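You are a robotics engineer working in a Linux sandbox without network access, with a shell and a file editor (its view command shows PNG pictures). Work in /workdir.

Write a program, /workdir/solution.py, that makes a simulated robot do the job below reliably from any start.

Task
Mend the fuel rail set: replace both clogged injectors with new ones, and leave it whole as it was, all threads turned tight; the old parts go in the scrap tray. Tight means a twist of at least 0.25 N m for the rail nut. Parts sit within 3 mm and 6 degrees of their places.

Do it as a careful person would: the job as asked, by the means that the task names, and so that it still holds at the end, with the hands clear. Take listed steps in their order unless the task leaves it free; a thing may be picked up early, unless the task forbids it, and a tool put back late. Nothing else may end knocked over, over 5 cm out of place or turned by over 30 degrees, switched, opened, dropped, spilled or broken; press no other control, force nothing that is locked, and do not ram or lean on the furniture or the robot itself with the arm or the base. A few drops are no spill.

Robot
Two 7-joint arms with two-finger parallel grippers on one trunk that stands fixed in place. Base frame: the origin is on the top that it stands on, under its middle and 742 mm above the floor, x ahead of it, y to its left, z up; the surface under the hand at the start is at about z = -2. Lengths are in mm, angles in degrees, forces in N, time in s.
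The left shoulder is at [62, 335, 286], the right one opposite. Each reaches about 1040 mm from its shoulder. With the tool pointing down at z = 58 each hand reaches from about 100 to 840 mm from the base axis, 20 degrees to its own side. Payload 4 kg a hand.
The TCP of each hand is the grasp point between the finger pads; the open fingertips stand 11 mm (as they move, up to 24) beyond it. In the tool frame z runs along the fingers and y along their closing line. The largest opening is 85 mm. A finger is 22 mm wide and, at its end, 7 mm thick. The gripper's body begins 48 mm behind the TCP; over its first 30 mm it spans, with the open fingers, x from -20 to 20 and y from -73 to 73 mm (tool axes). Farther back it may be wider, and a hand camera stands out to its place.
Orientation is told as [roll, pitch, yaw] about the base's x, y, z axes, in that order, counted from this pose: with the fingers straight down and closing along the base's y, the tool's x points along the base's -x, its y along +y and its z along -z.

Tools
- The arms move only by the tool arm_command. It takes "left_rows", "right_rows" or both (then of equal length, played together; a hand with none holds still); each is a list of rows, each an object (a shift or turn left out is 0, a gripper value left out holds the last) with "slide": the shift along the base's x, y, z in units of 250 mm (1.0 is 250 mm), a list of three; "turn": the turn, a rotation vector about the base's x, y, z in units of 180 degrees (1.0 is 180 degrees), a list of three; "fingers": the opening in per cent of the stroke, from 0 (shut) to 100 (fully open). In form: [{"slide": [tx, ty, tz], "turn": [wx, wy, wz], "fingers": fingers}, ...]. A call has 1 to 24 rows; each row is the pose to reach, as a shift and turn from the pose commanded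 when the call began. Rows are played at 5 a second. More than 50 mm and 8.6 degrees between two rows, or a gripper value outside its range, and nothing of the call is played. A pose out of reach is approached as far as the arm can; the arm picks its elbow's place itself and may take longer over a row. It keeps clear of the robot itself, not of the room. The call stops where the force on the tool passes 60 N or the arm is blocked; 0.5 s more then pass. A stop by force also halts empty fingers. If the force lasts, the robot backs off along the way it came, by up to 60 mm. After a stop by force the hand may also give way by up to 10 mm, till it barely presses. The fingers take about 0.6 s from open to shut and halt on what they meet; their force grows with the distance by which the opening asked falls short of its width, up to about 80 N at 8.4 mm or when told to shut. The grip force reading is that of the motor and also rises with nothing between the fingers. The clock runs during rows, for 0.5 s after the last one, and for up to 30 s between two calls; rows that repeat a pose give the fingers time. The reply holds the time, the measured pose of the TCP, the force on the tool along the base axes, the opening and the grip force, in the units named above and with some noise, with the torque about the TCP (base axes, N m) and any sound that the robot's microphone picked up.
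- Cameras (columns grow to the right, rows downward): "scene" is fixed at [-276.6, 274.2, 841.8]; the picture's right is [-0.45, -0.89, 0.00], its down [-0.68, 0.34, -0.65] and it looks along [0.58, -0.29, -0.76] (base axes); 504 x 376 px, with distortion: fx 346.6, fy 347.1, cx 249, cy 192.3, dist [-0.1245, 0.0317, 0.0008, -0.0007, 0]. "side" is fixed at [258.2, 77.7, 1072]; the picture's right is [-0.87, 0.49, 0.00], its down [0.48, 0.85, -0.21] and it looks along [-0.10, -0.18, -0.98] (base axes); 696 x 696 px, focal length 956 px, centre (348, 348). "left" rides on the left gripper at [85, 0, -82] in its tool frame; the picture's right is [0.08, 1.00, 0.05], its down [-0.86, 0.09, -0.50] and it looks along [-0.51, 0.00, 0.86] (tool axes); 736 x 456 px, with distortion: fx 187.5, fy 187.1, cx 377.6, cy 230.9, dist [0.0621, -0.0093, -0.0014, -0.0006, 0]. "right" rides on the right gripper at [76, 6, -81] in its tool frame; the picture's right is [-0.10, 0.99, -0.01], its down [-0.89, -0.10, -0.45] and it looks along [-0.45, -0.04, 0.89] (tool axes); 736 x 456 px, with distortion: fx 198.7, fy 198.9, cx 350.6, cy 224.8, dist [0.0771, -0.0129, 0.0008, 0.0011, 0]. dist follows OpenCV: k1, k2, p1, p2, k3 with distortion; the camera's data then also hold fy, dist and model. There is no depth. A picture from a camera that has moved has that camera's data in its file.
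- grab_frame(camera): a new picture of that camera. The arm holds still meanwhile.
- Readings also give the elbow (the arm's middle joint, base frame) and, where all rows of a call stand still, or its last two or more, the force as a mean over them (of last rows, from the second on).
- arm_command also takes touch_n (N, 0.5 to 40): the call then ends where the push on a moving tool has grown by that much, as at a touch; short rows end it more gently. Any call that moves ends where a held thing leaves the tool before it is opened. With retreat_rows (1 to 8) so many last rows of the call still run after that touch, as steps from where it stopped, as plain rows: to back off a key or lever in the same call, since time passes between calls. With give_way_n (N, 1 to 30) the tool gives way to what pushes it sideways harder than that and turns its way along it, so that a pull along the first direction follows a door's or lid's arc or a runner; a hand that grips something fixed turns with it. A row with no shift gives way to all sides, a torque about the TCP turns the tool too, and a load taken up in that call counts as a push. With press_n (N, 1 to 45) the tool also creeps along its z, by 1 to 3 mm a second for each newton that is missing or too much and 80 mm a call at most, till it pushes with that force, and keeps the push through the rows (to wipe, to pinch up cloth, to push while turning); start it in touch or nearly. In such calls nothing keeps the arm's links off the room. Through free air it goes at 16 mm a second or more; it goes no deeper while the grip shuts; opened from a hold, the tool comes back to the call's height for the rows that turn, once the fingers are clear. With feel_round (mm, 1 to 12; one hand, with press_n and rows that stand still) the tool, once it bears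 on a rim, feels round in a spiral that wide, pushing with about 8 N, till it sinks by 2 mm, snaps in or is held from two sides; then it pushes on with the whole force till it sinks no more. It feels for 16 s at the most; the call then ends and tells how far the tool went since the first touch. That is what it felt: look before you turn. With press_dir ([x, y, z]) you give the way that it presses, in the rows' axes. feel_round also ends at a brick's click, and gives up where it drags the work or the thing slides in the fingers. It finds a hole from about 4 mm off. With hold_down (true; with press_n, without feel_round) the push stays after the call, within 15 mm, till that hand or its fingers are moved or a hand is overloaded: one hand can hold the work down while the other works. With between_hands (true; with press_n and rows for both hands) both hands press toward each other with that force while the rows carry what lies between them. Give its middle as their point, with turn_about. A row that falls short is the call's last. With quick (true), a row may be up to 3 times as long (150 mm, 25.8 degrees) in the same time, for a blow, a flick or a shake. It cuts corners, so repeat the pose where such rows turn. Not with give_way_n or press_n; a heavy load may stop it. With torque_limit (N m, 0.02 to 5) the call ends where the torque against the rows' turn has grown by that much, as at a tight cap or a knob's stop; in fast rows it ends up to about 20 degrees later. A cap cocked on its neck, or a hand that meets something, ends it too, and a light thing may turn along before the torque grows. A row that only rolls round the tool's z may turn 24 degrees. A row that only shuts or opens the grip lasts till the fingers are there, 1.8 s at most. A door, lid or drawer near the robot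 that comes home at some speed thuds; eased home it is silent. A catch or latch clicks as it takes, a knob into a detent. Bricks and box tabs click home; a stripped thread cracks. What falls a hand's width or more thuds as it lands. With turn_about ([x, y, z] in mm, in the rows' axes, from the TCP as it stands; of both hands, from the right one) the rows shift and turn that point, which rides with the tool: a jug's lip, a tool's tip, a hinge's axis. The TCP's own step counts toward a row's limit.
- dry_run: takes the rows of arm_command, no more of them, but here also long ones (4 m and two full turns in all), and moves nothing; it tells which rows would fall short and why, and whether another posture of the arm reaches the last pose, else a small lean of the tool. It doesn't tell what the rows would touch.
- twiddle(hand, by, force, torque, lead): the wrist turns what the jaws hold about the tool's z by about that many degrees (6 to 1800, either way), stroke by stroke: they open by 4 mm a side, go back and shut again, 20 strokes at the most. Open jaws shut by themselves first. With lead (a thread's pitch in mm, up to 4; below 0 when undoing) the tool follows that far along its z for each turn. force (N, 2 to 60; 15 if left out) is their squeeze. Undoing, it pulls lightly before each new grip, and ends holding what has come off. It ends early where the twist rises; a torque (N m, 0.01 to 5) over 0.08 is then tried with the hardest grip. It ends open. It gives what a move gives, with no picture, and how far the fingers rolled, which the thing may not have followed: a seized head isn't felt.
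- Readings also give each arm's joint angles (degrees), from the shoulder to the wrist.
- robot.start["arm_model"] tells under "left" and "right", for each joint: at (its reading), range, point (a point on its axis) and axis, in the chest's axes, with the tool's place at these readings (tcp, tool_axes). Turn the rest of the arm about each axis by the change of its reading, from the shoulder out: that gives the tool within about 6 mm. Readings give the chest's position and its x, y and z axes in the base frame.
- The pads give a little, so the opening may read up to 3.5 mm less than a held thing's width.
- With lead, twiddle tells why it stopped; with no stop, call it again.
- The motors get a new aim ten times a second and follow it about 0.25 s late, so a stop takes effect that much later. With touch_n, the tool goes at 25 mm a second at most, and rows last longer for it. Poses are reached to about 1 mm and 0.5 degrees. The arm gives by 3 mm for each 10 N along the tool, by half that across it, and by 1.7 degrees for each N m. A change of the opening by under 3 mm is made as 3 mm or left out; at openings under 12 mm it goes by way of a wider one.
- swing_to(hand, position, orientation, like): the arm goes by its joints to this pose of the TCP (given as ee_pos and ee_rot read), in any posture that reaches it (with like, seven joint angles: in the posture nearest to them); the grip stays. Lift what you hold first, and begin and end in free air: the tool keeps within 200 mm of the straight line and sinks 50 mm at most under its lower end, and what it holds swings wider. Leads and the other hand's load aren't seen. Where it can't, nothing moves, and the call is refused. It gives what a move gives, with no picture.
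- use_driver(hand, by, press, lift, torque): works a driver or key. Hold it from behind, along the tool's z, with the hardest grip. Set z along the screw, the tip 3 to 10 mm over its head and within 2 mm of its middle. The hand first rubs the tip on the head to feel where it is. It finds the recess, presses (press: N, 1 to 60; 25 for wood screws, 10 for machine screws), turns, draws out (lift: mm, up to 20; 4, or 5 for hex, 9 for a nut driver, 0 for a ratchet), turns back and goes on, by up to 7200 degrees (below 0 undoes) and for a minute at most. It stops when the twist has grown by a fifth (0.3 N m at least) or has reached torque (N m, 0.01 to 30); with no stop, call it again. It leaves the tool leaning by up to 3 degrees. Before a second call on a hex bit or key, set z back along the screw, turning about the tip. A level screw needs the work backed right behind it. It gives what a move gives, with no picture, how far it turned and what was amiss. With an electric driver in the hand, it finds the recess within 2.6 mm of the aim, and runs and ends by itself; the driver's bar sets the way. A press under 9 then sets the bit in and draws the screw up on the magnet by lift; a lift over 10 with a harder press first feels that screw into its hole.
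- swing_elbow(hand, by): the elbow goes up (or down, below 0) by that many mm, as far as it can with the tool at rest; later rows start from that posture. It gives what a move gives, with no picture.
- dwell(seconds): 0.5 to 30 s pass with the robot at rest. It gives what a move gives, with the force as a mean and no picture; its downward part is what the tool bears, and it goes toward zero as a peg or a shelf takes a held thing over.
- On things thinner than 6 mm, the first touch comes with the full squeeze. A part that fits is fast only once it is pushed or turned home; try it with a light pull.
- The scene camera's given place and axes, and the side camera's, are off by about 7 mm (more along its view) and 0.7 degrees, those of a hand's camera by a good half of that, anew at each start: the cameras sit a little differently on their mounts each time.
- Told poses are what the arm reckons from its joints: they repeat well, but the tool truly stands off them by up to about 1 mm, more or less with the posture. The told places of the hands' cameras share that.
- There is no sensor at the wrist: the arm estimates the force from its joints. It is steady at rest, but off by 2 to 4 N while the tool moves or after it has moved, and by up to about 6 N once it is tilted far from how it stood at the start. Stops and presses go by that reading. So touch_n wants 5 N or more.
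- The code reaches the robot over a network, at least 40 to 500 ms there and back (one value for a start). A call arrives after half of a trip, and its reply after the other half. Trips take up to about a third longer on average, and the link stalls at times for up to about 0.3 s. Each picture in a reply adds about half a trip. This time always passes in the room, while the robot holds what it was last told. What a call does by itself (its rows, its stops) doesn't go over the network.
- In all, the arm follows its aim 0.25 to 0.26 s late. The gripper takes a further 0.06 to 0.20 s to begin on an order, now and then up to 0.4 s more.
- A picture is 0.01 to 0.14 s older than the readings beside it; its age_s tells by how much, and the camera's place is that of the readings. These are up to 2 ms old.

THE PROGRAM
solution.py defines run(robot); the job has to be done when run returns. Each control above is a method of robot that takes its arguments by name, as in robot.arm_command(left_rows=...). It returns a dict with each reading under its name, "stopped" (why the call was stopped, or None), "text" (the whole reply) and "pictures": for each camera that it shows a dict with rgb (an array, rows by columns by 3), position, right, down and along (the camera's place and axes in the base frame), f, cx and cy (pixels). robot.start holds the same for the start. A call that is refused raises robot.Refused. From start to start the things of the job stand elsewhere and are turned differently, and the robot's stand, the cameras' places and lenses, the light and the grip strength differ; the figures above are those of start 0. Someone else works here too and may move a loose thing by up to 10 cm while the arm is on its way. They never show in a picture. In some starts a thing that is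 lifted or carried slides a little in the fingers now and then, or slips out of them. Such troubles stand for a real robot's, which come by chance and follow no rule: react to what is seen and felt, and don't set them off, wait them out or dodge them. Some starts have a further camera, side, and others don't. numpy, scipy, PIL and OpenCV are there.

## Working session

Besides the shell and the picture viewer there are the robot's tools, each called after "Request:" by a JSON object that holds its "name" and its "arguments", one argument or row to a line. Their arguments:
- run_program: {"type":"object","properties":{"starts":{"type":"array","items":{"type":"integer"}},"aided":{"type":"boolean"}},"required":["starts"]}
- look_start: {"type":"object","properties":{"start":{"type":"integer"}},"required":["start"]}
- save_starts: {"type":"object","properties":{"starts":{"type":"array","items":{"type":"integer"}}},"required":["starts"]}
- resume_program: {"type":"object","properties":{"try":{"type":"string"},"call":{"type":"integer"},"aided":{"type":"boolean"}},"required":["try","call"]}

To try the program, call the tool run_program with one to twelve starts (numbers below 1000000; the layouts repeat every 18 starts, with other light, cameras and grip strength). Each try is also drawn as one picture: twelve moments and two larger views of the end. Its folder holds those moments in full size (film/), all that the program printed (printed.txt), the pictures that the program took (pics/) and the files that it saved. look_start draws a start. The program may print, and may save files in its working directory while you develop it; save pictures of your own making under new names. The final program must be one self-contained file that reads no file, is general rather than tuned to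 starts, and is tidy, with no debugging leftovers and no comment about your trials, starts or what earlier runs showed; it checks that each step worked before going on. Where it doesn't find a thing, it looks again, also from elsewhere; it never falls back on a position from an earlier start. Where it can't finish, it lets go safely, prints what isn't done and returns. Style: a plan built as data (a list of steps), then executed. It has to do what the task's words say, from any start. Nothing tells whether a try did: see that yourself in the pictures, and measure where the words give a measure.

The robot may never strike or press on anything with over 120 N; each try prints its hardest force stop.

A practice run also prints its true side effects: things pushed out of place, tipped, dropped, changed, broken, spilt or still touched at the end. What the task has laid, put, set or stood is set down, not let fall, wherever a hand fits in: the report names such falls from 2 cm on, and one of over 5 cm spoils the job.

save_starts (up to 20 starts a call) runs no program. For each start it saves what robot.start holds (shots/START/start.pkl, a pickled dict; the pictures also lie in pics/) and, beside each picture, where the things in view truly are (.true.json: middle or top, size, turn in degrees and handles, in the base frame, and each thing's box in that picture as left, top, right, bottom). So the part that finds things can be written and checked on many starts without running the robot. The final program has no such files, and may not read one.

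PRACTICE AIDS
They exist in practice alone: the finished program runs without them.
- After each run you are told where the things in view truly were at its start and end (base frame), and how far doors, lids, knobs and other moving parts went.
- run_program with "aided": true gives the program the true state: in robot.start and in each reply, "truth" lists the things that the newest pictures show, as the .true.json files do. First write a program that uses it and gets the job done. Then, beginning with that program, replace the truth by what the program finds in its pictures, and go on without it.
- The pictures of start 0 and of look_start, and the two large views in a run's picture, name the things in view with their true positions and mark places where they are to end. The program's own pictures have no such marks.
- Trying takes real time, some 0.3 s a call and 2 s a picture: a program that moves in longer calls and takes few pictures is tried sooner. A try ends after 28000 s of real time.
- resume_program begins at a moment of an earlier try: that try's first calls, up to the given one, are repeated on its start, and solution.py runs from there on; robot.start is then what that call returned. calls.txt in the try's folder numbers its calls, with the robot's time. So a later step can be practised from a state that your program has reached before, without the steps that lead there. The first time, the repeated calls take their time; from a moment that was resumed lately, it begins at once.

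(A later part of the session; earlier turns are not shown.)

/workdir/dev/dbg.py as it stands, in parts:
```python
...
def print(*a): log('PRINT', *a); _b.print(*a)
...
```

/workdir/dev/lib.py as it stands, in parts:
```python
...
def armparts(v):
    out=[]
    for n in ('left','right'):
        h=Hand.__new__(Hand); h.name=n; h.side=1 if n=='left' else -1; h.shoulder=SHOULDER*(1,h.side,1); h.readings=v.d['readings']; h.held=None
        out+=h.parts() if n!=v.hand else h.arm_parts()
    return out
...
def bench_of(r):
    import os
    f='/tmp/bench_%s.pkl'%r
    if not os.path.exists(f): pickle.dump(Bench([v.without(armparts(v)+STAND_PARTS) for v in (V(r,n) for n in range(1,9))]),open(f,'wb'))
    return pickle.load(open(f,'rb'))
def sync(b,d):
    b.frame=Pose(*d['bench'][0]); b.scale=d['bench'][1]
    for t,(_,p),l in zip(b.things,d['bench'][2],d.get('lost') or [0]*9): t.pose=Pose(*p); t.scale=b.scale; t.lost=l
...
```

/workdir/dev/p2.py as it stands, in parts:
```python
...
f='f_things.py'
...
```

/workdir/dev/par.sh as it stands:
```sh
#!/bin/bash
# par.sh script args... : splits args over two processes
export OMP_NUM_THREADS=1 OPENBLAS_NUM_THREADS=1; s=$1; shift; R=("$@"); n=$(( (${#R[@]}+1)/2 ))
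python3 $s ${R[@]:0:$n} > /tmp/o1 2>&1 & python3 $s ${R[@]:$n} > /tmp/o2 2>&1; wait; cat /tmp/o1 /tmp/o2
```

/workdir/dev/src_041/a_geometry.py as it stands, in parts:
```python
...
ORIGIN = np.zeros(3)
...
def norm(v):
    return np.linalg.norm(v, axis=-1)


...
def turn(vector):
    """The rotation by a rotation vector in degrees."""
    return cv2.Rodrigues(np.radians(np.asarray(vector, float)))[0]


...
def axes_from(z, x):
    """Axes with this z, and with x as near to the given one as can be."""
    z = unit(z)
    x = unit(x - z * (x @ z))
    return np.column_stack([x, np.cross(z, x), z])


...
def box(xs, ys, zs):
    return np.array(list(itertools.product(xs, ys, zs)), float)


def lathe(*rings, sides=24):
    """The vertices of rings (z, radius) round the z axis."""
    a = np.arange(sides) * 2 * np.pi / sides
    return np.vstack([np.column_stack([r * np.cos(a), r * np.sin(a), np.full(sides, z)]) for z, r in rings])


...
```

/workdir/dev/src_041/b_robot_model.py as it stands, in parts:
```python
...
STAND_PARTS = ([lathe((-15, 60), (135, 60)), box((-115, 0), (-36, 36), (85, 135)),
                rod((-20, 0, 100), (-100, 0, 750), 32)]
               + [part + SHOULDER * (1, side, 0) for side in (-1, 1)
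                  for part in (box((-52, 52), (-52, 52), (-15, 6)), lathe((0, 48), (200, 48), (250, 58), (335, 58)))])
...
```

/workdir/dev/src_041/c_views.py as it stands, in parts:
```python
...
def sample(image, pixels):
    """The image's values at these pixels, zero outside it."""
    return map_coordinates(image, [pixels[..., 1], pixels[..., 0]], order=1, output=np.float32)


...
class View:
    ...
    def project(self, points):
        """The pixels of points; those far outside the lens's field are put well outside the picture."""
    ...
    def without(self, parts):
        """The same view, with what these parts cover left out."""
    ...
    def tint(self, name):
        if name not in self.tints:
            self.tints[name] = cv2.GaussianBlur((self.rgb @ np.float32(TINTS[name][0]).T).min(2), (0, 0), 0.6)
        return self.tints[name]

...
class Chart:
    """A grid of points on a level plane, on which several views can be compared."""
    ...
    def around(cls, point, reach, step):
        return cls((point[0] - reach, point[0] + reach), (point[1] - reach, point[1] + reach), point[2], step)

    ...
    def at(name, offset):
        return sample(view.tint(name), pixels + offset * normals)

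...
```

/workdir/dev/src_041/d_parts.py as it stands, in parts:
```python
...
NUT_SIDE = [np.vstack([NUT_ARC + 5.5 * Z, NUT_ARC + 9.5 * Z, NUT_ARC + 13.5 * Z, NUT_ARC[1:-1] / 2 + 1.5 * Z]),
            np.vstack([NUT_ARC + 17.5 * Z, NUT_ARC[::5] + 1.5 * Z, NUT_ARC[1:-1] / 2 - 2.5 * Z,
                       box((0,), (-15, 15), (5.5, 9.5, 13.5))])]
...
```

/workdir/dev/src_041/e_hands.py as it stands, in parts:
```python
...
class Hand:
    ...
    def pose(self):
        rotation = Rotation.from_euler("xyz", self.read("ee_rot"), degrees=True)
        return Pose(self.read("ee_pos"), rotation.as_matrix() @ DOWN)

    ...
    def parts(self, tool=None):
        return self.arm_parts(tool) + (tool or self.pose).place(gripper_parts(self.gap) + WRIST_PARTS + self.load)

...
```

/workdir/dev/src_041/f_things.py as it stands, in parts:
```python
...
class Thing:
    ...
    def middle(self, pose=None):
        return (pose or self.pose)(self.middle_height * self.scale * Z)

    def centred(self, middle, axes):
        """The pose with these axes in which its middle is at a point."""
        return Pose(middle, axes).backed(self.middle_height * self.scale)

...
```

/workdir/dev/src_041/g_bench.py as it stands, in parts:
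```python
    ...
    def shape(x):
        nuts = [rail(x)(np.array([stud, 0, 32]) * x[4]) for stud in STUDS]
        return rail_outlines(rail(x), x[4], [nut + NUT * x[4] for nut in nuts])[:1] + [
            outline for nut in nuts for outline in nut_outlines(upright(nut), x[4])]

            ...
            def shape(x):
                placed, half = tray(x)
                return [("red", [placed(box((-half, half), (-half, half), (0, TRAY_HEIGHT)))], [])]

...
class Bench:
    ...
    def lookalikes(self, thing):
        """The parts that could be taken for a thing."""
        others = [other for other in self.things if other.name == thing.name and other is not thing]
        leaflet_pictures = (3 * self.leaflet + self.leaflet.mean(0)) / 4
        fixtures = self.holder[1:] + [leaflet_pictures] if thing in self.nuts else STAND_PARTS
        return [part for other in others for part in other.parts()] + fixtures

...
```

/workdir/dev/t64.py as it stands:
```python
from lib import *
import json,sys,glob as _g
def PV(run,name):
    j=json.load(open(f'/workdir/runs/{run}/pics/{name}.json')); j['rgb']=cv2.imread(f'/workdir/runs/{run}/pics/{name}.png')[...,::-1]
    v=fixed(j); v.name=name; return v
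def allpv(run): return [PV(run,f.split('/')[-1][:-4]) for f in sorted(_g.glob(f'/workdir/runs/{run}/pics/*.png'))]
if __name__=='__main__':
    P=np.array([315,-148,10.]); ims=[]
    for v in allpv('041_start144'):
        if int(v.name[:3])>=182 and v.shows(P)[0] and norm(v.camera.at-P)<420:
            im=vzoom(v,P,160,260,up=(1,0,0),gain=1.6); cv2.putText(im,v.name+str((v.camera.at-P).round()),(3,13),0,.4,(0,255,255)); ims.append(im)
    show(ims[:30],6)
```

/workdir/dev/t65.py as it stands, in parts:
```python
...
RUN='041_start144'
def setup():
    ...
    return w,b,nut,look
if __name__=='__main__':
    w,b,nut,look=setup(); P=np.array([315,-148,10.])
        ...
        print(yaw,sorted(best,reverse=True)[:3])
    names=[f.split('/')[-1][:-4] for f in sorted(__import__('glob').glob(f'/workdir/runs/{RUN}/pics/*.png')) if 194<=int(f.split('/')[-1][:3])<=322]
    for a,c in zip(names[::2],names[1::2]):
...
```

```bash
cd /workdir/dev; ls -la /tmp/nutpairs.pkl; cat dbg.py; cat e20.py e21.py e22.py | head -120
```

```text
-rw-r--r-- 1 agent agent 76689 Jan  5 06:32 /tmp/nutpairs.pkl

# ---- dev instrumentation
import builtins as _b, pickle as _p, time as _t, sys as _s
np.set_printoptions(precision=2, suppress=True, linewidth=220)
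_log = open('log.txt', 'w'); _S = dict(t=0, n=0, calls=0, truth=None)
def log(*a): _b.print('%6.1f #%d' % (_S['t'], _S['calls']), *a, file=_log, flush=True)
def print(*a): log('PRINT', *a); _b.print(*a)
def _who(k=2):
    f = _s._getframe(k); names = []
    while f and len(names) < 3:
        if not f.f_code.co_name.startswith(('_', '<')) and f.f_code.co_name not in ('command',): names.append(f.f_code.co_name)
        f = f.f_back
    return '<'.join(names)
def _rd(r): return {k: x for k, x in r.items() if k.startswith(('left_', 'right_'))}
class _Spy:
    def __init__(s, r): s.r = r; s.start = r.start; s.Refused = r.Refused; _S['truth'] = r.start.get('truth'); [p.update(readings=_rd(r.start)) for p in r.start['pictures'].values()]
    def __getattr__(s, n):
        def _f(**k):
            r = getattr(s.r, n)(**k); _S['calls'] += 1; _S['t'] = r.get('t', _S['t'])
            if n == 'grab_frame':
                _S['truth'] = r.get('truth'); r['pictures'][k['camera']]['readings'] = _rd(_S['w'].hands[0].readings); return r
            if n == 'dry_run':
                if 'every row' not in r['text']: log('   dry', _who(), r['text'][:200].replace('\n', ' | '))
                return r
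            for h in ('left', 'right'):
                if h + '_rows' in k or k.get('hand') == h:
                    extra = [l[:110] for l in r['text'].split('\n') if not l.startswith(('left_', 'right_', 'chest', 't:', 'left joints', 'right joints'))]
                    log('  ', h[0].upper(), _who(), np.array(r[h + '_ee_pos']), np.array(r[h + '_ee_rot']), 'g', r[h + '_finger_gap'], 'F', np.round(r[h + '_contact_force']).astype(int), 'T', r[h + '_wrist_torque'][2], 'q', np.round(r[h + '_joint angles']).astype(int), *extra)
            return r
        return _f
_view = Hand.look
def _pp(P): return P and (P.at, P.axes)
def _saving_view(self, picture=None):
    picture = picture or self.robot.grab_frame(camera=self.name)['pictures'][self.name]
    v = _view(self, picture); _S['n'] += 1; w = _S.get('w')
    d = dict(picture); d['rgb'] = cv2.imencode('.png', np.asarray(picture['rgb']))[1]
    _p.dump(dict(pic=d, hand=self.name, gap=self.gap, mount=_pp(self.mount), corr=_pp(self.correction), who=_who(), tag=_S.get('tag'), truth=_S['truth'], call=_S['calls'],
                 held={h.name: (h.held.name, _pp(h.grip)) for h in (w.hands if w else []) if h.held}, bench=w and w.bench and (_pp(w.bench.frame), w.bench.scale, [(t.name, _pp(t.pose)) for t in w.bench.things]), lost=w and w.bench and [t.lost for t in w.bench.things],
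                 readings=picture['readings']), open('v%03d.pkl' % _S['n'], 'wb'))
    log('   view', _S['n'], self.name, _who())
    return v
def look(self, picture=None): return _saving_view(self, picture)
Hand.look = look
def _cmp(thing, pose):
    if pose is None: return 'NONE'
    kind = thing.name.split()[-1]
    c = pose(np.array({'nut': (0, 0, 7.5), 'rail': (0, 0, 23), 'injector': (0, -5, 32)}[kind]) * thing.scale)
    T = [t for t in _S['truth'] or [] if t['name'].endswith(kind)]
    out = '%s yaw %.1f tilt %.1f' % (c.round(1), heading(pose.axes[:, 0]), angle_between(pose.axes[:, 2], Z))
    if T: t = min(T, key=lambda t: norm(c - t['centre'])); out += ' | err %s yaw %s tilt %s' % ((c - t['centre']).round(1), t['yaw'], t['tilt'])
    return out
def _watch(cls, name):
    f = getattr(cls, name)
    def _g(self, *a, **k):
        t = _t.process_time(); _S['deep'] = _S.get('deep', 0) + 1
        try: r = f(self, *a, **k)
        finally: _S['deep'] -= 1
        if _S['deep']: return r
        if name == 'fit_in_hand':
            h = _s._getframe(1).f_locals.get('taker') or _s._getframe(1).f_locals.get('self')
            log('SEE', self.name, name, _cmp(self, h.pose @ r), 'grip', r.at.round(1), 'chg', *[x.round(1) for x in a[1].way_to(r)], 'cpu %.1f' % (_t.process_time() - t))
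        else: log('SEE', self.name, name, 'match %.2f' % r[1], _cmp(self, r[0]), 'cpu %.1f' % (_t.process_time() - t))
        return r
    setattr(cls, name, _g)
for _c in Thing.__subclasses__(): _watch(_c, 'find'); _watch(_c, 'fit'); _watch(_c, 'fit_in_hand')
def _step(title, f):
    def _g(w, *a):
        _S['w'] = w; _S['tag'] = title; log('STEP', title); return f(w, *a)
    return _g
_las = look_at_seat
def look_at_seat(w, inj):
    _las(w, inj); log('SEE seat', _cmp(inj, inj.pose), 'home yaw %.1f' % heading(inj.home.axes[:, 0]))
_tm = Hand.twist_met
def twist_met(h, a):
    t = _tm(h, a); log('TWIST', a, '%.2f' % t); return t
Hand.twist_met = twist_met
_run = run
def run(robot):
    PLAN[:] = [(t, _step(t, f), *a) for t, f, *a in PLAN]
    try: _run(_Spy(robot))
    except Exception:
        import traceback; log('CRASH', traceback.format_exc()); _b.print('CRASH', traceback.format_exc()[-400:])
def run(robot):
    for c in ('right','scene'):
        p=robot.grab_frame(camera=c)['pictures'][c]; cv2.imwrite(c+'.png',np.asarray(p['rgb'])[...,::-1])
def exp(worker, number):
    nut = worker.bench.nuts[number]
    hand, middle, span = choose_stroke(worker, nut)
    look_at_nut(worker, hand, nut, middle, span)
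    def yaw(t):
        hand.look(); log('YAW', t, _cmp(nut, nut.pose).split('|')[1])
    def tz(): return hand.read('wrist_torque')[2]
    def release(t):
        a = tz(); hand.note(hand.robot.dwell(seconds=1), hand.aim); b = tz(); hand.set_gap(hand.gap + PLAY); c = tz(); yaw('%s held %.2f later %.2f free %.2f' % (t, a, b, c))
    Nut.tip_height = 5.5
    grip_nut(worker, hand, nut)
    hand.roll(span, span / 360 * PITCH); regrip_nut(hand, -span); hand.roll(span, span / 360 * PITCH); regrip_nut(hand, -100); hand.roll(100, 0.35)
    for k in range(9):
        if hand.roll(-span, -span / 360 * PITCH, torque_limit=0.25): break
        release('stroke'); hand.roll(span); hand.set_gap(0)
    release('stop')
    hand.roll(wrap(middle + 60 - heading(hand.aim.axes[:, 0])))
    for limit in (0.35, 0.5, 0.7):
        hand.set_gap(0); s = hand.roll(-40, step=3, torque_limit=limit); release('limit %s %s' % (limit, s))
    hand.roll(wrap(middle - heading(hand.aim.axes[:, 0])))
    for tq in (0.3, 0.4):
        hand.note(hand.robot.twiddle(hand=hand.name, by=60, force=60, torque=tq, lead=PITCH)); yaw('twiddle %s %s' % (tq, hand.readings['stopped']))
    worker.let_go(hand)
PLAN[:] = [PLAN[0], ('a', exp, 0), ('b', exp, 1)]
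ATTEMPTS = 1
# practice: drop the load on purpose now and then
_rng = np.random.default_rng(1); _D = dict(n={}, seeded=False)
_cmd = Hand.command
def _dropping(self, rows, **k):
    if not _D['seeded']: globals()['_rng'] = np.random.default_rng(int(abs(self.pose.at).sum() * 10)); _D['seeded'] = True
    if self.held and _s._getframe(2).f_code.co_name == 'travel' and len(rows) > 6 and _rng.random() < _P[self.held.name] and _D['n'].get(_S['tag'], 0) < 1:
        _D['n'][_S['tag']] = 1; n = int(_rng.integers(1, len(rows) - 1)); rows = [dict(r) for r in rows[:n + 1]]
        rows[n - 1]['fingers'] = (self.gap + 8) / .85; rows += [dict(rows[-1], fingers=0.0)] + [dict(rows[-1])] * 2
        log('DROP', self.held.name); rows = rows[:24]
    return _cmd(self, rows, **k)
Hand.command = _dropping
_P = dict(nut=.6, injector=.25, rail=.2)
```

```bash
cd /workdir/dev; cat > t67.py <<'EOF'
# features of on-edge candidates (top-3 per pair) on all recorded nut pairs
from t65 import *
import collections,glob
def feats(views,places):
    (disc, ring) = lathe(*((0, radius) for radius in (3, 6, 9, 18, 21, 24)), sides=12).reshape(2, 3, 12, 3); out=[]
    for view in views:
        light=np.log(view.tint("light") + 10)
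        speckle = np.sqrt(cv2.cornerMinEigenVal(light, 3).clip(0))
        pi,po=view.project(places[:, None, None] + disc),view.project(places[:, None, None] + ring)
        inner = sample(speckle * view.clear, pi).mean(1); outer = sample(np.where(view.empty, speckle, 1), po).max(1)
        e=sample(view.empty, view.project(places)); i=np.percentile(inner, 25, axis=1)
        out.append([e*i/(np.percentile(outer,q,axis=1)+.004) for q in (30,10,0)]+[i,(outer<.9).sum(1)])
    return np.array(out)
def edge(nut,views,middle):
    def placed(middle, yaw, up=Z): return nut.centred(middle, axes_from(turn(Z * yaw) @ X, up))
    middles, yaws = middle + box(range(-10, 11), range(-10, 11), (-2, 0, 2)), range(0, 360, 6)
    C = np.zeros((len(views),len(yaws), len(middles)))
    for view,contrasts in zip(views,C):
        light = np.log(view.tint("light") + 10); light += 0.3 * cv2.morphologyEx(light, cv2.MORPH_GRADIENT, np.ones((3, 3)))
        for row, yaw in zip(contrasts, yaws):
            on, off = (sample(light, view.project(middles[:, None] + points)) for points in placed(ORIGIN, yaw, view.camera.at - middle).place(NUT_SIDE, nut.scale))
            row += (on.mean(1) - off.mean(1) - 0.6 * (on.std(1) + off.std(1)))
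    way, place = np.unravel_index(C.mean(0).argmax(), C.shape[1:])
    return middles[place],C[:,way,place]
def cases():
    A=pickle.load(open('/tmp/nutpairs.pkl','rb')); seen=collections.Counter(); B=[]
    for a in A:
        k=(a[0],tuple(a[4].round(-1)),a[6]); seen[k]+=1
        if seen[k]<=(14 if a[6] else 8): B.append(a)
    names=[f.split('/')[-1][:-4] for f in sorted(glob.glob(f'/workdir/runs/{RUN}/pics/*.png')) if 194<=int(f.split('/')[-1][:3])<=524]
    return B+[(RUN,p) for p in zip(names[::2],names[1::2])]
W=[]
def load(c):
    if c[0]==RUN:
        if not W: W.extend(setup())
        w,b,nut,look=W; vs=[look(n) for n in c[1]]; t=vs[0].tool; place=t.at+t.axes[:,2]*(12-t.at[2])/t.axes[2,2]
        far=min(norm(place-v.tool.at) for v in vs)>200 and not any(abs(norm(place-v.tool.at)-230)<8 for v in vs); tc=np.array([315,-148,10.])
        return b,nut,vs,place,far,tc,90,norm(tc-place)<(260 if far else 125),'144 '+c[1][0]
    r,n,place,far,tc,ttilt,inview=c
    b=bench_of(r); vs=[V(r,n),V(r,n+1)]; e=vs[1].d; vs=[v.without(armparts(v)) for v in vs]
    sync(b,e); nut=b.nuts['second' in e['tag']]; nut.mounted=False
    vs=[v.without(b.lookalikes(nut)) for v in vs]
    for v in vs: v.empty=v.without(b.parts([nut])+STAND_PARTS).clear
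    return b,nut,vs,place,far,tc,ttilt,inview,'%s_%s %d'%(r[1:3],r[-2:],n)
if __name__=='__main__':
    for c in cases()[int(sys.argv[1])::2]:
        b,nut,vs,place,far,tc,ttilt,inview,name=load(c)
        spots = Chart.around((*place[:2], b.table + 12), 260 if far else 125, 4).points.reshape(-1, 3); R=feats(vs,spots)[:,1].min(0)
        cands=[]
        for _ in range(2): p=spots[R.argmax()]; cands.append((p,R.max())); R[norm(spots-p)<25]=0
        if inview and 60<ttilt<120 and all(norm(p-tc)>14 for p,_ in cands): cands.append((tc,-1))
        for k,(p,r) in enumerate(cands):
            m,C=edge(nut,vs,p); F=feats(vs,m+box((-4,0,4),(-4,0,4),(0,)))
            print('TRUE' if norm(m-tc)<12 and 60<ttilt<120 else 'flat' if norm(m-tc)<16 else 'false',name,'far' if far else 'near',k,'sp',*F[:,:3].min(0).max(1).round(1),'C',*C.round(2),'per',*F[:,1].max(1).round(1),'n',*F[:,4,4].astype(int),m.round(),flush=True)
EOF
time bash par.sh t67.py 0 1 > /tmp/t67.txt; grep -c . /tmp/t67.txt; grep TRUE /tmp/t67.txt; echo; grep "^false.*near" /tmp/t67.txt | sort -k8 -n -r | head -25; echo; grep "^false.*near" /tmp/t67.txt | awk '{print ($11+$12)/2, $0}' | sort -n -r | head -15
```

```text
430
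TRUE 24_54 80 far 0 sp 4.4 4.6 4.7 C 0.22 0.13 per 4.6 6.7 n 12 12 [441. 485.  12.]
TRUE 24_54 84 far 0 sp 7.7 10.9 11.3 C 0.06 0.09 per 16.3 10.9 n 9 12 [439. 489.   8.]
TRUE 24_54 130 far 0 sp 4.9 5.8 6.2 C 0.17 0.18 per 5.8 7.4 n 12 12 [440. 487.   8.]
TRUE 24_54 134 far 0 sp 4.0 4.5 4.6 C 0.12 -0.0 per 5.6 4.5 n 12 12 [442. 490.  12.]
TRUE 24_54 184 far 0 sp 4.4 5.5 5.6 C 0.12 0.2 per 5.5 6.5 n 12 12 [441. 486.  10.]
TRUE 25_63 15 far 0 sp 0.1 5.3 6.0 C 0.47 0.53 per 6.5 5.3 n 3 5 [127. 299.   3.]
TRUE 25_63 19 near 0 sp 0.2 5.6 7.1 C 0.4 0.48 per 9.0 7.4 n 3 2 [126. 300.   3.]
TRUE 25_63 47 far 0 sp 0.1 0.7 4.0 C 0.06 0.25 per 8.7 0.7 n 3 2 [129. 291.   7.]
TRUE 25_63 47 far 2 sp 0.0 0.0 0.1 C 0.49 0.23 per 9.1 0.0 n 3 2 [129. 298.   6.]
TRUE 25_63 75 far 0 sp 0.1 0.4 1.4 C 0.51 0.34 per 6.6 0.4 n 3 2 [129. 297.   7.]
TRUE 25_63 75 far 2 sp 0.1 0.8 2.9 C 0.54 0.33 per 6.7 0.8 n 3 2 [128. 300.   4.]
TRUE 25_63 79 far 0 sp 0.0 0.0 0.0 C 0.11 0.08 per 8.1 0.0 n 5 4 [126. 296.   7.]
TRUE 25_63 95 far 0 sp 0.2 5.1 7.0 C 0.53 0.35 per 6.8 7.3 n 3 3 [128. 299.   7.]
TRUE 25_63 119 far 1 sp 0.1 0.4 2.2 C 0.49 0.38 per 6.1 0.4 n 3 2 [127. 300.   5.]
TRUE 25_64 123 near 0 sp 4.7 5.4 6.0 C 0.26 0.23 per 8.4 5.9 n 12 12 [ 327. -303.   12.]
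TRUE 25_64 127 far 0 sp 4.7 5.2 5.8 C 0.19 0.12 per 15.2 5.7 n 10 12 [ 327. -301.   14.]
TRUE 25_64 131 near 0 sp 5.7 6.2 6.3 C 0.13 0.26 per 6.2 11.8 n 12 12 [ 329. -303.   10.]
TRUE 25_64 135 near 0 sp 4.3 5.4 5.7 C 0.12 0.16 per 5.6 5.4 n 12 12 [ 329. -303.   10.]
TRUE 28_99 72 near 0 sp 2.7 4.1 4.8 C 0.12 0.21 per 4.6 4.6 n 4 8 [312. 253.   7.]
TRUE 28_99 76 far 0 sp 2.6 3.1 4.0 C 0.15 -0.04 per 6.7 6.4 n 7 4 [310. 255.   7.]
TRUE 28_99 104 far 0 sp 4.0 4.8 5.7 C 0.27 0.21 per 5.2 5.0 n 8 8 [309. 254.   7.]
TRUE 28_99 110 far 0 sp 2.5 3.4 4.1 C 0.43 0.09 per 3.4 5.1 n 9 8 [309. 252.   7.]
TRUE 28_99 116 near 0 sp 3.9 4.8 6.6 C 0.23 0.31 per 6.3 5.6 n 8 8 [307. 255.   7.]
TRUE 28_99 136 far 0 sp 2.9 4.8 5.9 C -0.1 0.37 per 6.5 6.0 n 4 8 [311. 252.   7.]
TRUE 28_99 150 far 0 sp 2.5 4.3 6.4 C 0.1 0.33 per 13.4 4.3 n 9 8 [306. 256.   7.]
TRUE 28_99 150 far 1 sp 1.7 4.6 6.0 C 0.38 0.31 per 18.8 4.6 n 9 9 [306. 248.   3.]
TRUE 28_99 170 far 0 sp 2.9 4.1 4.7 C -0.03 0.21 per 7.8 4.1 n 6 6 [311. 256.   7.]
TRUE 144 217_right near 0 sp 1.0 3.4 3.6 C 0.45 0.43 per 4.5 4.1 n 6 5 [ 315. -148.   15.]
TRUE 144 245_right near 2 sp 0.0 0.0 0.0 C -0.2 0.75 per 0.0 3.5 n 2 6 [ 315. -149.   12.]
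TRUE 144 359_right near 0 sp 0.1 2.6 3.4 C 0.75 0.42 per 3.0 3.7 n 6 3 [ 315. -148.   11.]
TRUE 144 385_right near 2 sp 0.0 0.0 0.0 C -0.18 0.53 per 0.0 4.6 n 0 6 [ 315. -149.   12.]
TRUE 144 477_right near 2 sp 0.0 0.0 0.0 C 0.25 0.18 per 0.0 2.9 n 2 3 [ 316. -149.   12.]
TRUE 144 491_right far 0 sp 0.0 0.0 0.0 C 0.05 0.05 per 4.5 0.0 n 5 2 [ 315. -150.   15.]
TRUE 24_54 82 far 0 sp 4.8 5.5 5.8 C 0.1 0.15 per 5.5 6.8 n 12 12 [441. 486.  10.]
TRUE 24_54 98 far 0 sp 5.4 6.0 6.6 C 0.11 -0.02 per 6.0 10.8 n 9 12 [441. 489.   8.]
TRUE 24_54 132 far 0 sp 4.3 4.6 5.3 C 0.1 0.06 per 12.9 4.6 n 12 12 [443. 490.  12.]
TRUE 24_54 136 far 0 sp 4.3 4.9 5.2 C 0.16 0.15 per 4.9 9.2 n 12 12 [441. 487.   8.]
TRUE 25_63 13 far 0 sp 0.1 1.2 4.9 C 0.49 0.33 per 6.8 1.2 n 3 2 [127. 301.   5.]
TRUE 25_63 17 far 0 sp 0.0 0.0 0.0 C 0.16 0.06 per 7.6 0.0 n 4 4 [122. 297.   7.]
TRUE 25_63 21 near 0 sp 0.1 8.2 9.5 C 0.52 0.51 per 8.2 9.0 n 2 3 [128. 299.   5.]
TRUE 25_63 45 far 0 sp 0.1 0.3 0.7 C 0.55 0.36 per 7.1 0.3 n 3 2 [129. 299.   7.]
TRUE 25_63 49 far 0 sp 0.0 0.0 0.0 C 0.18 0.07 per 7.0 0.0 n 4 4 [126. 298.   7.]
TRUE 25_63 77 far 0 sp 0.1 4.3 4.9 C 0.22 0.56 per 5.5 5.8 n 2 3 [127. 300.   5.]
TRUE 25_63 93 far 0 sp 0.0 0.1 0.5 C 0.26 0.57 per 5.4 0.3 n 3 2 [128. 300.   7.]
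TRUE 25_63 97 far 0 sp 0.7 7.4 8.2 C 0.17 0.09 per 8.5 7.4 n 3 3 [127. 303.   3.]
TRUE 25_64 121 far 0 sp 5.0 5.6 7.1 C 0.16 0.28 per 6.8 8.9 n 12 12 [ 329. -302.   14.]
TRUE 25_64 125 near 0 sp 5.1 6.2 6.3 C 0.13 0.23 per 6.2 9.0 n 12 12 [ 328. -302.   12.]
TRUE 25_64 129 near 0 sp 4.6 5.6 6.0 C 0.13 0.24 per 6.2 6.4 n 12 12 [ 328. -302.   14.]
TRUE 25_64 133 far 0 sp 5.8 7.1 7.2 C 0.3 0.13 per 8.8 8.5 n 12 12 [ 330. -304.   14.]
TRUE 25_64 137 near 0 sp 4.7 5.3 5.6 C 0.17 0.08 per 5.3 6.3 n 12 12 [ 328. -302.   14.]
TRUE 28_99 70 far 0 sp 4.4 4.9 6.1 C -0.0 0.34 per 4.9 6.1 n 8 9 [310. 255.   7.]
TRUE 28_99 86 far 0 sp 2.5 5.0 6.4 C 0.33 0.68 per 5.3 10.5 n 9 9 [304. 251.   7.]
TRUE 28_99 106 far 0 sp 2.7 4.1 4.9 C 0.14 0.14 per 7.1 5.6 n 4 8 [311. 254.   7.]
TRUE 28_99 112 far 2 sp 0.0 0.0 0.0 C -0.01 -0.09 per 4.1 0.0 n 5 1 [311. 250.   6.]
TRUE 28_99 134 far 0 sp 2.9 4.4 5.3 C 0.3 0.18 per 4.7 6.2 n 8 8 [308. 255.   7.]
TRUE 28_99 138 far 0 sp 3.6 4.5 6.1 C 0.2 -0.05 per 6.3 8.4 n 6 3 [311. 253.   7.]
TRUE 28_99 166 far 0 sp 3.2 3.6 5.1 C 0.39 0.15 per 5.3 5.2 n 8 8 [308. 253.   7.]
TRUE 144 194_right far 2 sp 0.0 0.0 0.0 C 0.53 0.0 per 5.7 0.0 n 6 12 [ 314. -149.    8.]
TRUE 144 209_right near 0 sp 1.7 5.0 6.1 C 0.45 0.64 per 8.9 6.8 n 7 9 [ 315. -149.   11.]
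TRUE 144 223_right far 0 sp 0.6 3.5 4.1 C 0.38 0.48 per 3.8 3.5 n 5 5 [ 315. -149.   13.]
TRUE 144 237_right far 2 sp 0.1 0.1 0.9 C 0.5 -0.29 per 10.5 0.1 n 5 1 [ 306. -150.   10.]
TRUE 144 331_right far 2 sp 0.0 0.0 0.0 C 0.52 0.0 per 5.1 0.0 n 7 11 [ 314. -150.   10.]
TRUE 144 349_left far 0 sp 3.5 7.2 9.6 C -0.07 0.45 per 8.4 10.8 n 6 10 [ 321. -150.   13.]
TRUE 144 366_right near 0 sp 0.2 3.4 3.9 C 0.18 0.73 per 4.5 3.4 n 4 6 [ 315. -148.   11.]
TRUE 144 378_right far 2 sp 0.0 0.0 0.0 C 0.53 -0.31 per 3.4 0.0 n 6 0 [ 315. -148.   10.]
TRUE 144 455_right far 0 sp 1.3 4.2 6.5 C 0.48 0.59 per 4.2 5.0 n 7 7 [ 314. -150.   11.]
TRUE 144 470_right far 0 sp 0.2 2.7 3.3 C 0.22 0.58 per 3.0 5.6 n 4 5 [ 318. -150.   15.]

false 144 269_left near 0 sp 7.0 9.8 11.1 C 0.12 -0.11 per 11.0 9.8 n 10 6 [ 51. 198.  15.]
false 144 293_left near 0 sp 6.2 8.1 8.6 C 0.04 -0.09 per 12.4 8.1 n 9 5 [ 51. 198.  11.]
false 144 521_right near 0 sp 5.2 7.1 9.1 C 0.04 0.07 per 7.1 8.3 n 12 11 [ 48. 200.  11.]
false 144 427_left near 0 sp 6.2 6.6 7.8 C 0.05 -0.05 per 7.8 9.9 n 6 8 [ 59. 198.  15.]
false 144 411_left near 0 sp 4.7 5.4 6.7 C 0.13 -0.09 per 11.8 5.4 n 9 6 [ 50. 197.  13.]
false 144 427_left near 1 sp 2.0 2.3 2.8 C 0.08 -0.24 per 6.4 2.3 n 10 5 [ 16. 203.  11.]
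false 25_57 137 near 0 sp 1.4 2.1 2.3 C 0.09 -0.17 per 2.1 2.3 n 6 5 [ 320. -198.    8.]
false 25_60 24 near 0 sp 0.1 1.9 2.3 C -0.11 -0.03 per 1.9 3.1 n 7 4 [360. -64.   4.]
false 25_60 54 near 0 sp 1.5 1.7 1.7 C 0.04 0.25 per 2.0 1.7 n 12 12 [ 156. -178.    2.]
false 25_57 135 near 1 sp 1.4 1.7 1.9 C -0.16 0.1 per 2.2 1.7 n 6 7 [ 317. -200.    8.]
false 25_60 54 near 1 sp 0.7 1.6 1.9 C -0.03 0.71 per 2.0 1.9 n 12 12 [ 152. -158.    2.]
false 28_99 82 near 0 sp 1.2 1.3 1.5 C 0.01 -0.16 per 1.3 2.2 n 12 12 [690. 284.   5.]
false 28_99 74 near 0 sp 1.1 1.3 1.3 C 0.21 -0.26 per 1.6 1.3 n 12 11 [330. 263.   7.]
false 25_66 146 near 1 sp 0.9 1.2 1.3 C -0.09 -0.07 per 1.2 2.0 n 8 9 [393. -81.   7.]
false 25_65 24 near 0 sp 0.7 1.0 1.1 C -0.0 0.01 per 1.1 1.0 n 7 7 [ 344. -206.    0.]
false 25_63 27 near 0 sp 0.9 1.0 1.1 C -0.02 -0.04 per 1.1 1.0 n 12 12 [723. 446.   3.]
false 25_59 35 near 0 sp 0.9 1.0 1.2 C -0.08 -0.1 per 1.1 1.0 n 12 12 [156.  63.  10.]
false 144 385_right near 0 sp 0.7 1.0 1.0 C -0.22 -0.04 per 1.0 1.5 n 6 5 [ 218. -144.   11.]
false 25_63 19 near 1 sp 0.7 0.9 1.1 C -0.14 -0.15 per 0.9 1.4 n 9 6 [303. 242.   3.]
false 25_60 80 near 1 sp 0.6 0.9 1.2 C -0.19 -0.13 per 1.1 1.1 n 5 4 [252. -58.   6.]
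false 25_60 78 near 1 sp 0.8 0.9 1.2 C -0.19 -0.11 per 1.2 1.0 n 7 7 [246. -58.   2.]
false 25_59 35 near 1 sp 0.7 0.9 1.0 C -0.15 -0.04 per 1.0 0.9 n 9 9 [168.  22.   6.]
false 24_62 80 near 0 sp 0.8 0.9 1.0 C -0.07 -0.06 per 1.2 1.0 n 12 12 [404. 338.   8.]
false 24_60 69 near 1 sp 0.6 0.9 1.0 C -0.08 -0.06 per 0.9 0.9 n 8 9 [406. 393.   2.]
false 28_99 82 near 1 sp 0.7 0.8 0.8 C -0.01 -0.15 per 0.8 1.1 n 12 12 [750. 284.   5.]

0.34 false 25_60 54 near 1 sp 0.7 1.6 1.9 C -0.03 0.71 per 2.0 1.9 n 12 12 [ 152. -158.    2.]
0.145 false 25_60 54 near 0 sp 1.5 1.7 1.7 C 0.04 0.25 per 2.0 1.7 n 12 12 [ 156. -178.    2.]
0.14 false 25_64 137 near 1 sp 0.0 0.0 0.0 C -0.05 0.33 per 1.9 0.3 n 6 5 [ 321. -227.   14.]
0.135 false 28_99 72 near 1 sp 0.6 0.8 0.9 C 0.41 -0.14 per 1.6 0.8 n 10 7 [349.  21.   3.]
0.11 false 28_99 80 near 1 sp 0.6 0.7 0.7 C -0.11 0.33 per 0.7 1.3 n 12 12 [798. 284.   5.]
0.09 false 23_44 75 near 1 sp 0.4 0.5 0.5 C 0.27 -0.09 per 0.7 0.5 n 11 10 [356.  87.   4.]
0.055 false 144 521_right near 0 sp 5.2 7.1 9.1 C 0.04 0.07 per 7.1 8.3 n 12 11 [ 48. 200.  11.]
0.05 false 24_62 80 near 1 sp 0.5 0.6 0.6 C 0.22 -0.12 per 0.9 0.6 n 11 9 [328. 218.   6.]
0.025 false 25_64 125 near 1 sp 0.0 0.0 0.0 C 0.16 -0.11 per 0.8 0.0 n 7 5 [ 368. -231.   14.]
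0.02 false 25_63 27 near 1 sp 0.3 0.4 0.5 C 0.09 -0.05 per 0.5 0.4 n 12 12 [715. 263.   5.]
0.02 false 144 411_left near 0 sp 4.7 5.4 6.7 C 0.13 -0.09 per 11.8 5.4 n 9 6 [ 50. 197.  13.]
0.01 false 28_99 116 near 1 sp 0.0 0.4 0.9 C -0.05 0.07 per 0.4 0.6 n 3 4 [277. 170.   3.]
0.005 false 25_65 24 near 0 sp 0.7 1.0 1.1 C -0.0 0.01 per 1.1 1.0 n 7 7 [ 344. -206.    0.]
0.005 false 23_44 77 near 1 sp 0.5 0.5 0.5 C 0.03 -0.02 per 0.7 0.5 n 7 9 [283. 207.   8.]
0.005 false 23_44 75 near 0 sp 0.6 0.7 0.7 C 0.08 -0.07 per 0.8 0.8 n 7 7 [244. 172.   8.]
real	5m21.334s
user	10m23.749s
sys	0m7.964s
```

```bash
cd /workdir/dev; python3 - <<'EOF'
from t65 import *
w,b,nut,look=setup()
for s in b.spares: print(s.middle(),s.pose.axes[:,2])
EOF
grep "^false.*far 0" /tmp/t67.txt | awk '{a=$7>1.5; b=$9>1.65; c=$9>2; n++; A+=a; B+=b; C+=c} END {print n,A,B,C}'; grep "^false.*far 0" /tmp/t67.txt | sort -k9 -n -r | head -30; grep "^flat.*near" /tmp/t67.txt | sort -k9 -n -r | head -30
```

```text
[ 42.17 172.83  32.72] [ 0.63 -0.74  0.23]
[275.53 137.31  11.54] [ 0.97 -0.22 -0.11]
69 6 9 7
false 144 509_left far 0 sp 7.2 9.5 10.7 C 0.04 -0.02 per 9.7 10.3 n 8 9 [ 51. 194.  13.]
false 144 263_left far 0 sp 6.2 8.8 9.6 C 0.09 0.07 per 10.0 10.0 n 9 9 [ 51. 195.  15.]
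false 144 402_left far 0 sp 6.8 9.1 9.4 C 0.08 -0.05 per 9.8 10.8 n 8 9 [ 52. 194.  15.]
false 25_57 141 far 0 sp 2.4 3.2 3.7 C 0.08 -0.22 per 4.6 3.2 n 9 8 [ 292. -279.    4.]
false 25_63 35 far 0 sp 2.4 2.6 2.8 C -0.08 -0.09 per 2.7 2.6 n 9 8 [346. -18.   5.]
false 25_57 133 far 0 sp 1.0 2.3 2.6 C -0.01 -0.02 per 2.3 3.4 n 7 9 [ 313. -217.    8.]
false 25_60 40 far 0 sp 1.6 2.1 2.1 C 0.24 0.23 per 2.2 2.2 n 12 12 [569. 566.   2.]
false 25_57 105 far 0 sp 0.1 1.0 1.8 C -0.41 -0.41 per 13.4 1.0 n 8 3 [348.  73.   6.]
false 23_44 67 far 0 sp 1.3 1.7 1.7 C 0.02 -0.0 per 4.0 3.8 n 6 6 [120. 373.   8.]
false 25_60 22 far 0 sp 0.8 1.2 1.6 C 0.35 -0.05 per 2.6 1.2 n 9 9 [178.  79.   6.]
false 25_63 119 far 0 sp 0.4 1.1 1.4 C -0.05 -0.01 per 1.5 1.1 n 5 5 [135. 336.   7.]
false 25_60 38 far 0 sp 1.1 1.4 1.4 C 0.04 0.22 per 1.4 1.5 n 12 12 [ 337. -540.    2.]
false 25_63 23 far 0 sp 0.4 0.7 1.3 C -0.05 -0.01 per 0.9 0.7 n 6 5 [362. -23.   7.]
false 25_60 36 far 0 sp 1.0 1.1 1.3 C -0.03 0.28 per 1.1 2.5 n 6 9 [ 303. -251.    6.]
false 25_60 28 far 0 sp 0.5 1.1 1.3 C -0.12 -0.09 per 1.1 3.1 n 5 8 [415. -19.   6.]
false 144 331_right far 0 sp 0.9 1.2 1.3 C -0.15 0.26 per 1.2 1.4 n 8 9 [ 324. -174.   11.]
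false 28_99 78 far 0 sp 0.9 1.1 1.2 C 0.01 -0.0 per 1.6 1.3 n 12 12 [700. 463.   3.]
false 25_65 22 far 0 sp 0.7 1.0 1.2 C -0.05 0.4 per 1.0 1.5 n 8 8 [ 129. -360.    2.]
false 25_65 20 far 0 sp 0.7 0.9 1.1 C -0.12 -0.12 per 0.9 1.2 n 11 8 [ 439. -184.    0.]
false 25_60 30 far 0 sp 0.7 0.9 1.1 C 0.16 -0.12 per 3.4 0.9 n 9 9 [242. -13.   2.]
false 25_57 107 far 0 sp 0.6 1.0 1.1 C -0.03 -0.07 per 1.0 1.2 n 6 8 [192. 226.   8.]
false 144 436_left far 0 sp 0.8 1.0 1.1 C -0.05 0.02 per 1.0 1.2 n 12 12 [601. 437.  11.]
false 144 372_right far 0 sp 0.8 1.1 1.1 C -0.12 0.24 per 2.1 1.4 n 7 6 [ 239. -371.   11.]
false 144 311_left far 0 sp 0.8 0.9 1.1 C -0.04 0.29 per 0.9 1.5 n 12 12 [594. 487.  15.]
false 25_65 30 far 0 sp 0.6 0.9 1.0 C -0.17 -0.06 per 1.0 0.9 n 10 10 [442. 144.   0.]
false 25_57 145 far 0 sp 0.7 0.8 1.0 C 0.18 -0.09 per 2.8 0.8 n 10 8 [375. 358.   6.]
false 24_54 90 far 0 sp 0.7 0.8 1.0 C -0.1 0.01 per 2.3 0.8 n 12 12 [ 82. 576.   8.]
false 28_99 88 far 0 sp 0.6 0.7 0.9 C -0.23 0.15 per 0.7 2.0 n 7 8 [365.   5.   3.]
false 28_99 84 far 0 sp 0.7 0.9 0.9 C -0.16 -0.12 per 0.9 0.9 n 7 7 [185.  13.   3.]
false 25_65 32 far 0 sp 0.7 0.8 0.9 C -0.03 -0.01 per 0.9 0.8 n 9 9 [162. 219.   4.]
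flat 24_63 15 near 0 sp 7.0 10.2 11.7 C 0.07 0.02 per 10.2 10.2 n 9 8 [201. 190.   2.]
flat 24_59 26 near 0 sp 7.1 9.0 11.2 C 0.05 0.07 per 9.0 11.7 n 9 11 [117. 253.   6.]
flat 23_44 81 near 0 sp 8.5 8.7 10.4 C -0.18 -0.03 per 8.7 9.9 n 12 12 [192.  27.   8.]
flat 25_59 133 near 0 sp 6.1 6.8 9.2 C -0.06 0.19 per 7.6 6.8 n 12 12 [444. 187.  10.]
flat 24_57 20 near 0 sp 7.0 7.6 8.0 C -0.13 -0.08 per 8.5 7.6 n 12 12 [ 476. -117.    9.]
flat 25_54 15 near 0 sp 6.2 7.8 7.9 C -0.02 -0.19 per 7.8 8.7 n 12 12 [331. 156.  12.]
flat 25_61 15 near 0 sp 4.0 5.7 6.6 C -0.02 -0.02 per 6.4 5.7 n 8 10 [335. 222.   5.]
flat 24_58 15 near 0 sp 0.6 4.9 6.6 C 0.1 0.03 per 7.5 11.8 n 7 4 [298. -58.   4.]
flat 24_61 15 near 0 sp 4.2 5.5 6.0 C -0.25 -0.01 per 5.5 9.6 n 12 11 [293. 228.  10.]
flat 25_66 106 near 0 sp 3.4 4.4 5.5 C 0.03 0.01 per 4.4 7.1 n 9 8 [359. 216.   7.]
flat 24_56 15 near 1 sp 2.4 2.9 3.8 C -0.11 0.01 per 2.9 3.9 n 12 12 [411. 265.   7.]
flat 25_60 46 near 0 sp 0.1 2.1 3.4 C -0.15 0.23 per 3.5 3.0 n 3 5 [345. -62.   6.]
flat 25_66 17 near 0 sp 1.6 3.0 3.2 C -0.08 -0.07 per 3.0 3.5 n 7 9 [305. 360.   6.]
flat 25_57 20 near 0 sp 2.2 2.7 3.0 C -0.02 -0.21 per 2.7 3.6 n 12 12 [ 449. -148.    9.]
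flat 25_64 103 near 0 sp 1.7 2.2 2.3 C -0.15 -0.09 per 2.6 5.1 n 12 12 [441. 279.  10.]
flat 24_60 69 near 0 sp 1.4 1.6 2.2 C -0.01 0.09 per 1.8 2.4 n 7 8 [430. 417.   4.]
flat 24_59 15 near 0 sp 1.6 2.1 2.2 C -0.14 -0.02 per 5.7 7.9 n 12 12 [455. 369.   4.]
flat 24_57 98 near 0 sp 1.7 1.9 2.1 C -0.1 -0.14 per 2.7 7.6 n 12 12 [ 487. -145.    4.]
flat 25_64 26 near 0 sp 1.6 1.8 1.9 C -0.06 -0.13 per 1.9 1.8 n 12 12 [ 325. -275.   15.]
flat 25_64 15 near 0 sp 1.6 1.7 1.8 C -0.11 -0.11 per 1.9 2.0 n 12 12 [375. 111.  11.]
flat 24_60 20 near 0 sp 1.2 1.3 1.5 C -0.18 -0.06 per 1.6 1.3 n 12 12 [424. -88.   4.]
flat 24_56 86 near 0 sp 1.0 1.3 1.4 C -0.05 -0.16 per 1.3 1.9 n 10 12 [355. 268.  10.]
flat 25_66 146 near 0 sp 0.9 1.2 1.3 C -0.11 -0.09 per 1.6 1.2 n 12 12 [ 428. -205.    9.]
flat 25_54 26 near 0 sp 0.0 0.0 0.0 C -0.07 0.0 per 0.0 2.9 n 7 8 [ 309. -177.   12.]
```

```bash
cd /workdir/dev; sed -n 880,966p ../solution.py; sed -n 150,172p /workdir/runs/041_start144/calls.txt | tr '\n' ';'
```

```text
                rest = nearest(trees[1 - count % 2], path[-1])
                if is_free(self.arc(path[-1], rest[-1])):
                    path, route = (rest + path[::-1] if count % 2 else path + rest[::-1]), []
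                    while len(path) > 1:
                        far = next((k for k in range(len(path) - 1, 1, -1) if is_free(self.arc(path[0], path[k]))), 1)
                        route, path = route + self.arc(path[0], path[far]), path[far:]
                    return route
        return None

    def plain_routes(self, start, goal):
        """Routes between two poses that rise, cross and sink, the lowest first; for a load also ones that bow aside."""
        for height in (0, 120, 180, 240, 320, 420):
            up, down = self.raised(start, height), self.raised(goal, height)
            arc = [up] + self.arc(joints_for(self.side, up), joints_for(self.side, down))
            for bow in BOWS if self.held else BOWS[:1]:
                crossing = self.bowed(arc, bow)
                if not bow or all(map(self.can_bend_to, crossing)):
                    yield self.line(up, 40, start) + crossing + self.line(goal, 30, down)

    def routes(self, start, goal, room, parts, hazard):
        """Free routes between two poses, the safest first. They come close only to parts that are close at an end."""
        def is_free(route):
            return all(-120 < pose.at[0] < 720 and abs(pose.at[1]) < 660 and room(pose, kept_clear) >= 0
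                       for pose in route[1::2] + route[::2])

        def risk(route):
            return hazard(np.array([self.held.middle(pose @ self.grip) for pose in route])).sum() if self.held else 0

        plain = sorted(self.plain_routes(start, goal), key=risk)
        solids = (Solid([part]) for part in parts)
        at_ends = np.array([min(FREE_ROOM, room(start, solid), room(goal, solid)) for solid in solids])
        for slack in (3, 13, 19):
            kept_clear = Solid(parts, np.maximum(at_ends - slack, min(at_ends.min() - 3, 12)))
            yield from filter(is_free, plain)
            yield from filter(None, [self.search(joints_for(self.side, start), joints_for(self.side, goal), is_free)])

    def can_follow(self, poses):
        some = poses[::-(len(poses) // 24 + 1)][::-1]
        try:
            return "every row is in reach" in self.robot.dry_run(**{f"{self.name}_rows": self.rows(some)})["text"]
        except self.robot.Refused:
            return False

    def ease_posture(self):
        """Rolls the wrist back from beyond half a turn and brings the elbow up, which is where routes expect them."""
        wrist = self.read("joint angles")[6]
        if abs(wrist - joints_for(self.side, self.pose)[6]) > 260:
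            self.roll(0.3 * wrist * self.side)
        for _ in range(3):
            if norm(self.read("elbow") - elbow_for(self.side, self.pose)) > 130:
                self.note(self.robot.swing_elbow(hand=self.name, by=400))

    def is_wound_up(self):
        """Tells whether an empty arm is in quite another posture than routes expect."""
        joints = self.read("joint angles")
        return not self.held and (abs(joints[0]) > 160 or abs(joints - joints_for(self.side, self.pose)).max() > 120)

    def unwind(self):
        """At rest, goes by the joints to the posture that routes expect there, with the elbow out of the way."""
        joints = joints_for(self.side, self.rest)
        angles = Rotation.from_matrix(self.rest.axes @ DOWN).as_euler("xyz", degrees=True)
        if abs(self.read("joint angles") - joints).max() > 20:
            with contextlib.suppress(self.robot.Refused):
                self.note(self.robot.swing_to(hand=self.name, position=self.rest.at.tolist(),
                                              orientation=angles.tolist(), like=joints.tolist()))

    def travel(self, goal, obstacles, gap=None, hazard=None):
        """Goes to a pose, clear of the obstacles, and arrives with this opening."""
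        room, present_room = self.gauge(obstacles, gap), self.gauge(obstacles)
        if room(goal) < -3:
            raise NoRoom(f"there is no room for the {self.name} hand at its place")
        way_out = self.drawn_clear(self.aim, lambda pose: min(room(pose), present_room(pose)))
        if way_out is not self.aim:
            self.move(way_out)
        if gap and abs(gap - self.gap) > 2:
            self.set_gap(gap)
        self.ease_posture()
        way_in, self.aim = self.drawn_clear(goal, room), self.pose
        for route in self.routes(self.aim, way_in, room, obstacles.parts, hazard):
            route += self.line(goal, 25, way_in)
            if self.can_follow(route):
                self.follow(route)
                self.ease_posture()
                return
        raise NoRoom(f"the {self.name} arm finds no way to its place")


150 339.6 s grab_frame;151 342.9 s arm_command;152 344.1 s arm_command;153 344.6 s dry_run;154 350.0 s arm_command;155 351.7 s arm_command;156 352.7 s arm_command;157 354.3 s arm_command;158 355.9 s arm_command;159 356.0 s dry_run;160 358.0 s arm_command;161 358.1 s grab_frame;162 358.5 s dry_run;163 363.9 s arm_command;164 364.9 s arm_command;165 365.0 s grab_frame;166 366.5 s dry_run;167 368.9 s arm_command;168 369.0 s grab_frame;169 369.4 s dry_run;170 374.9 s arm_command;171 377.5 s arm_command;172 377.6 s grab_frame;
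```

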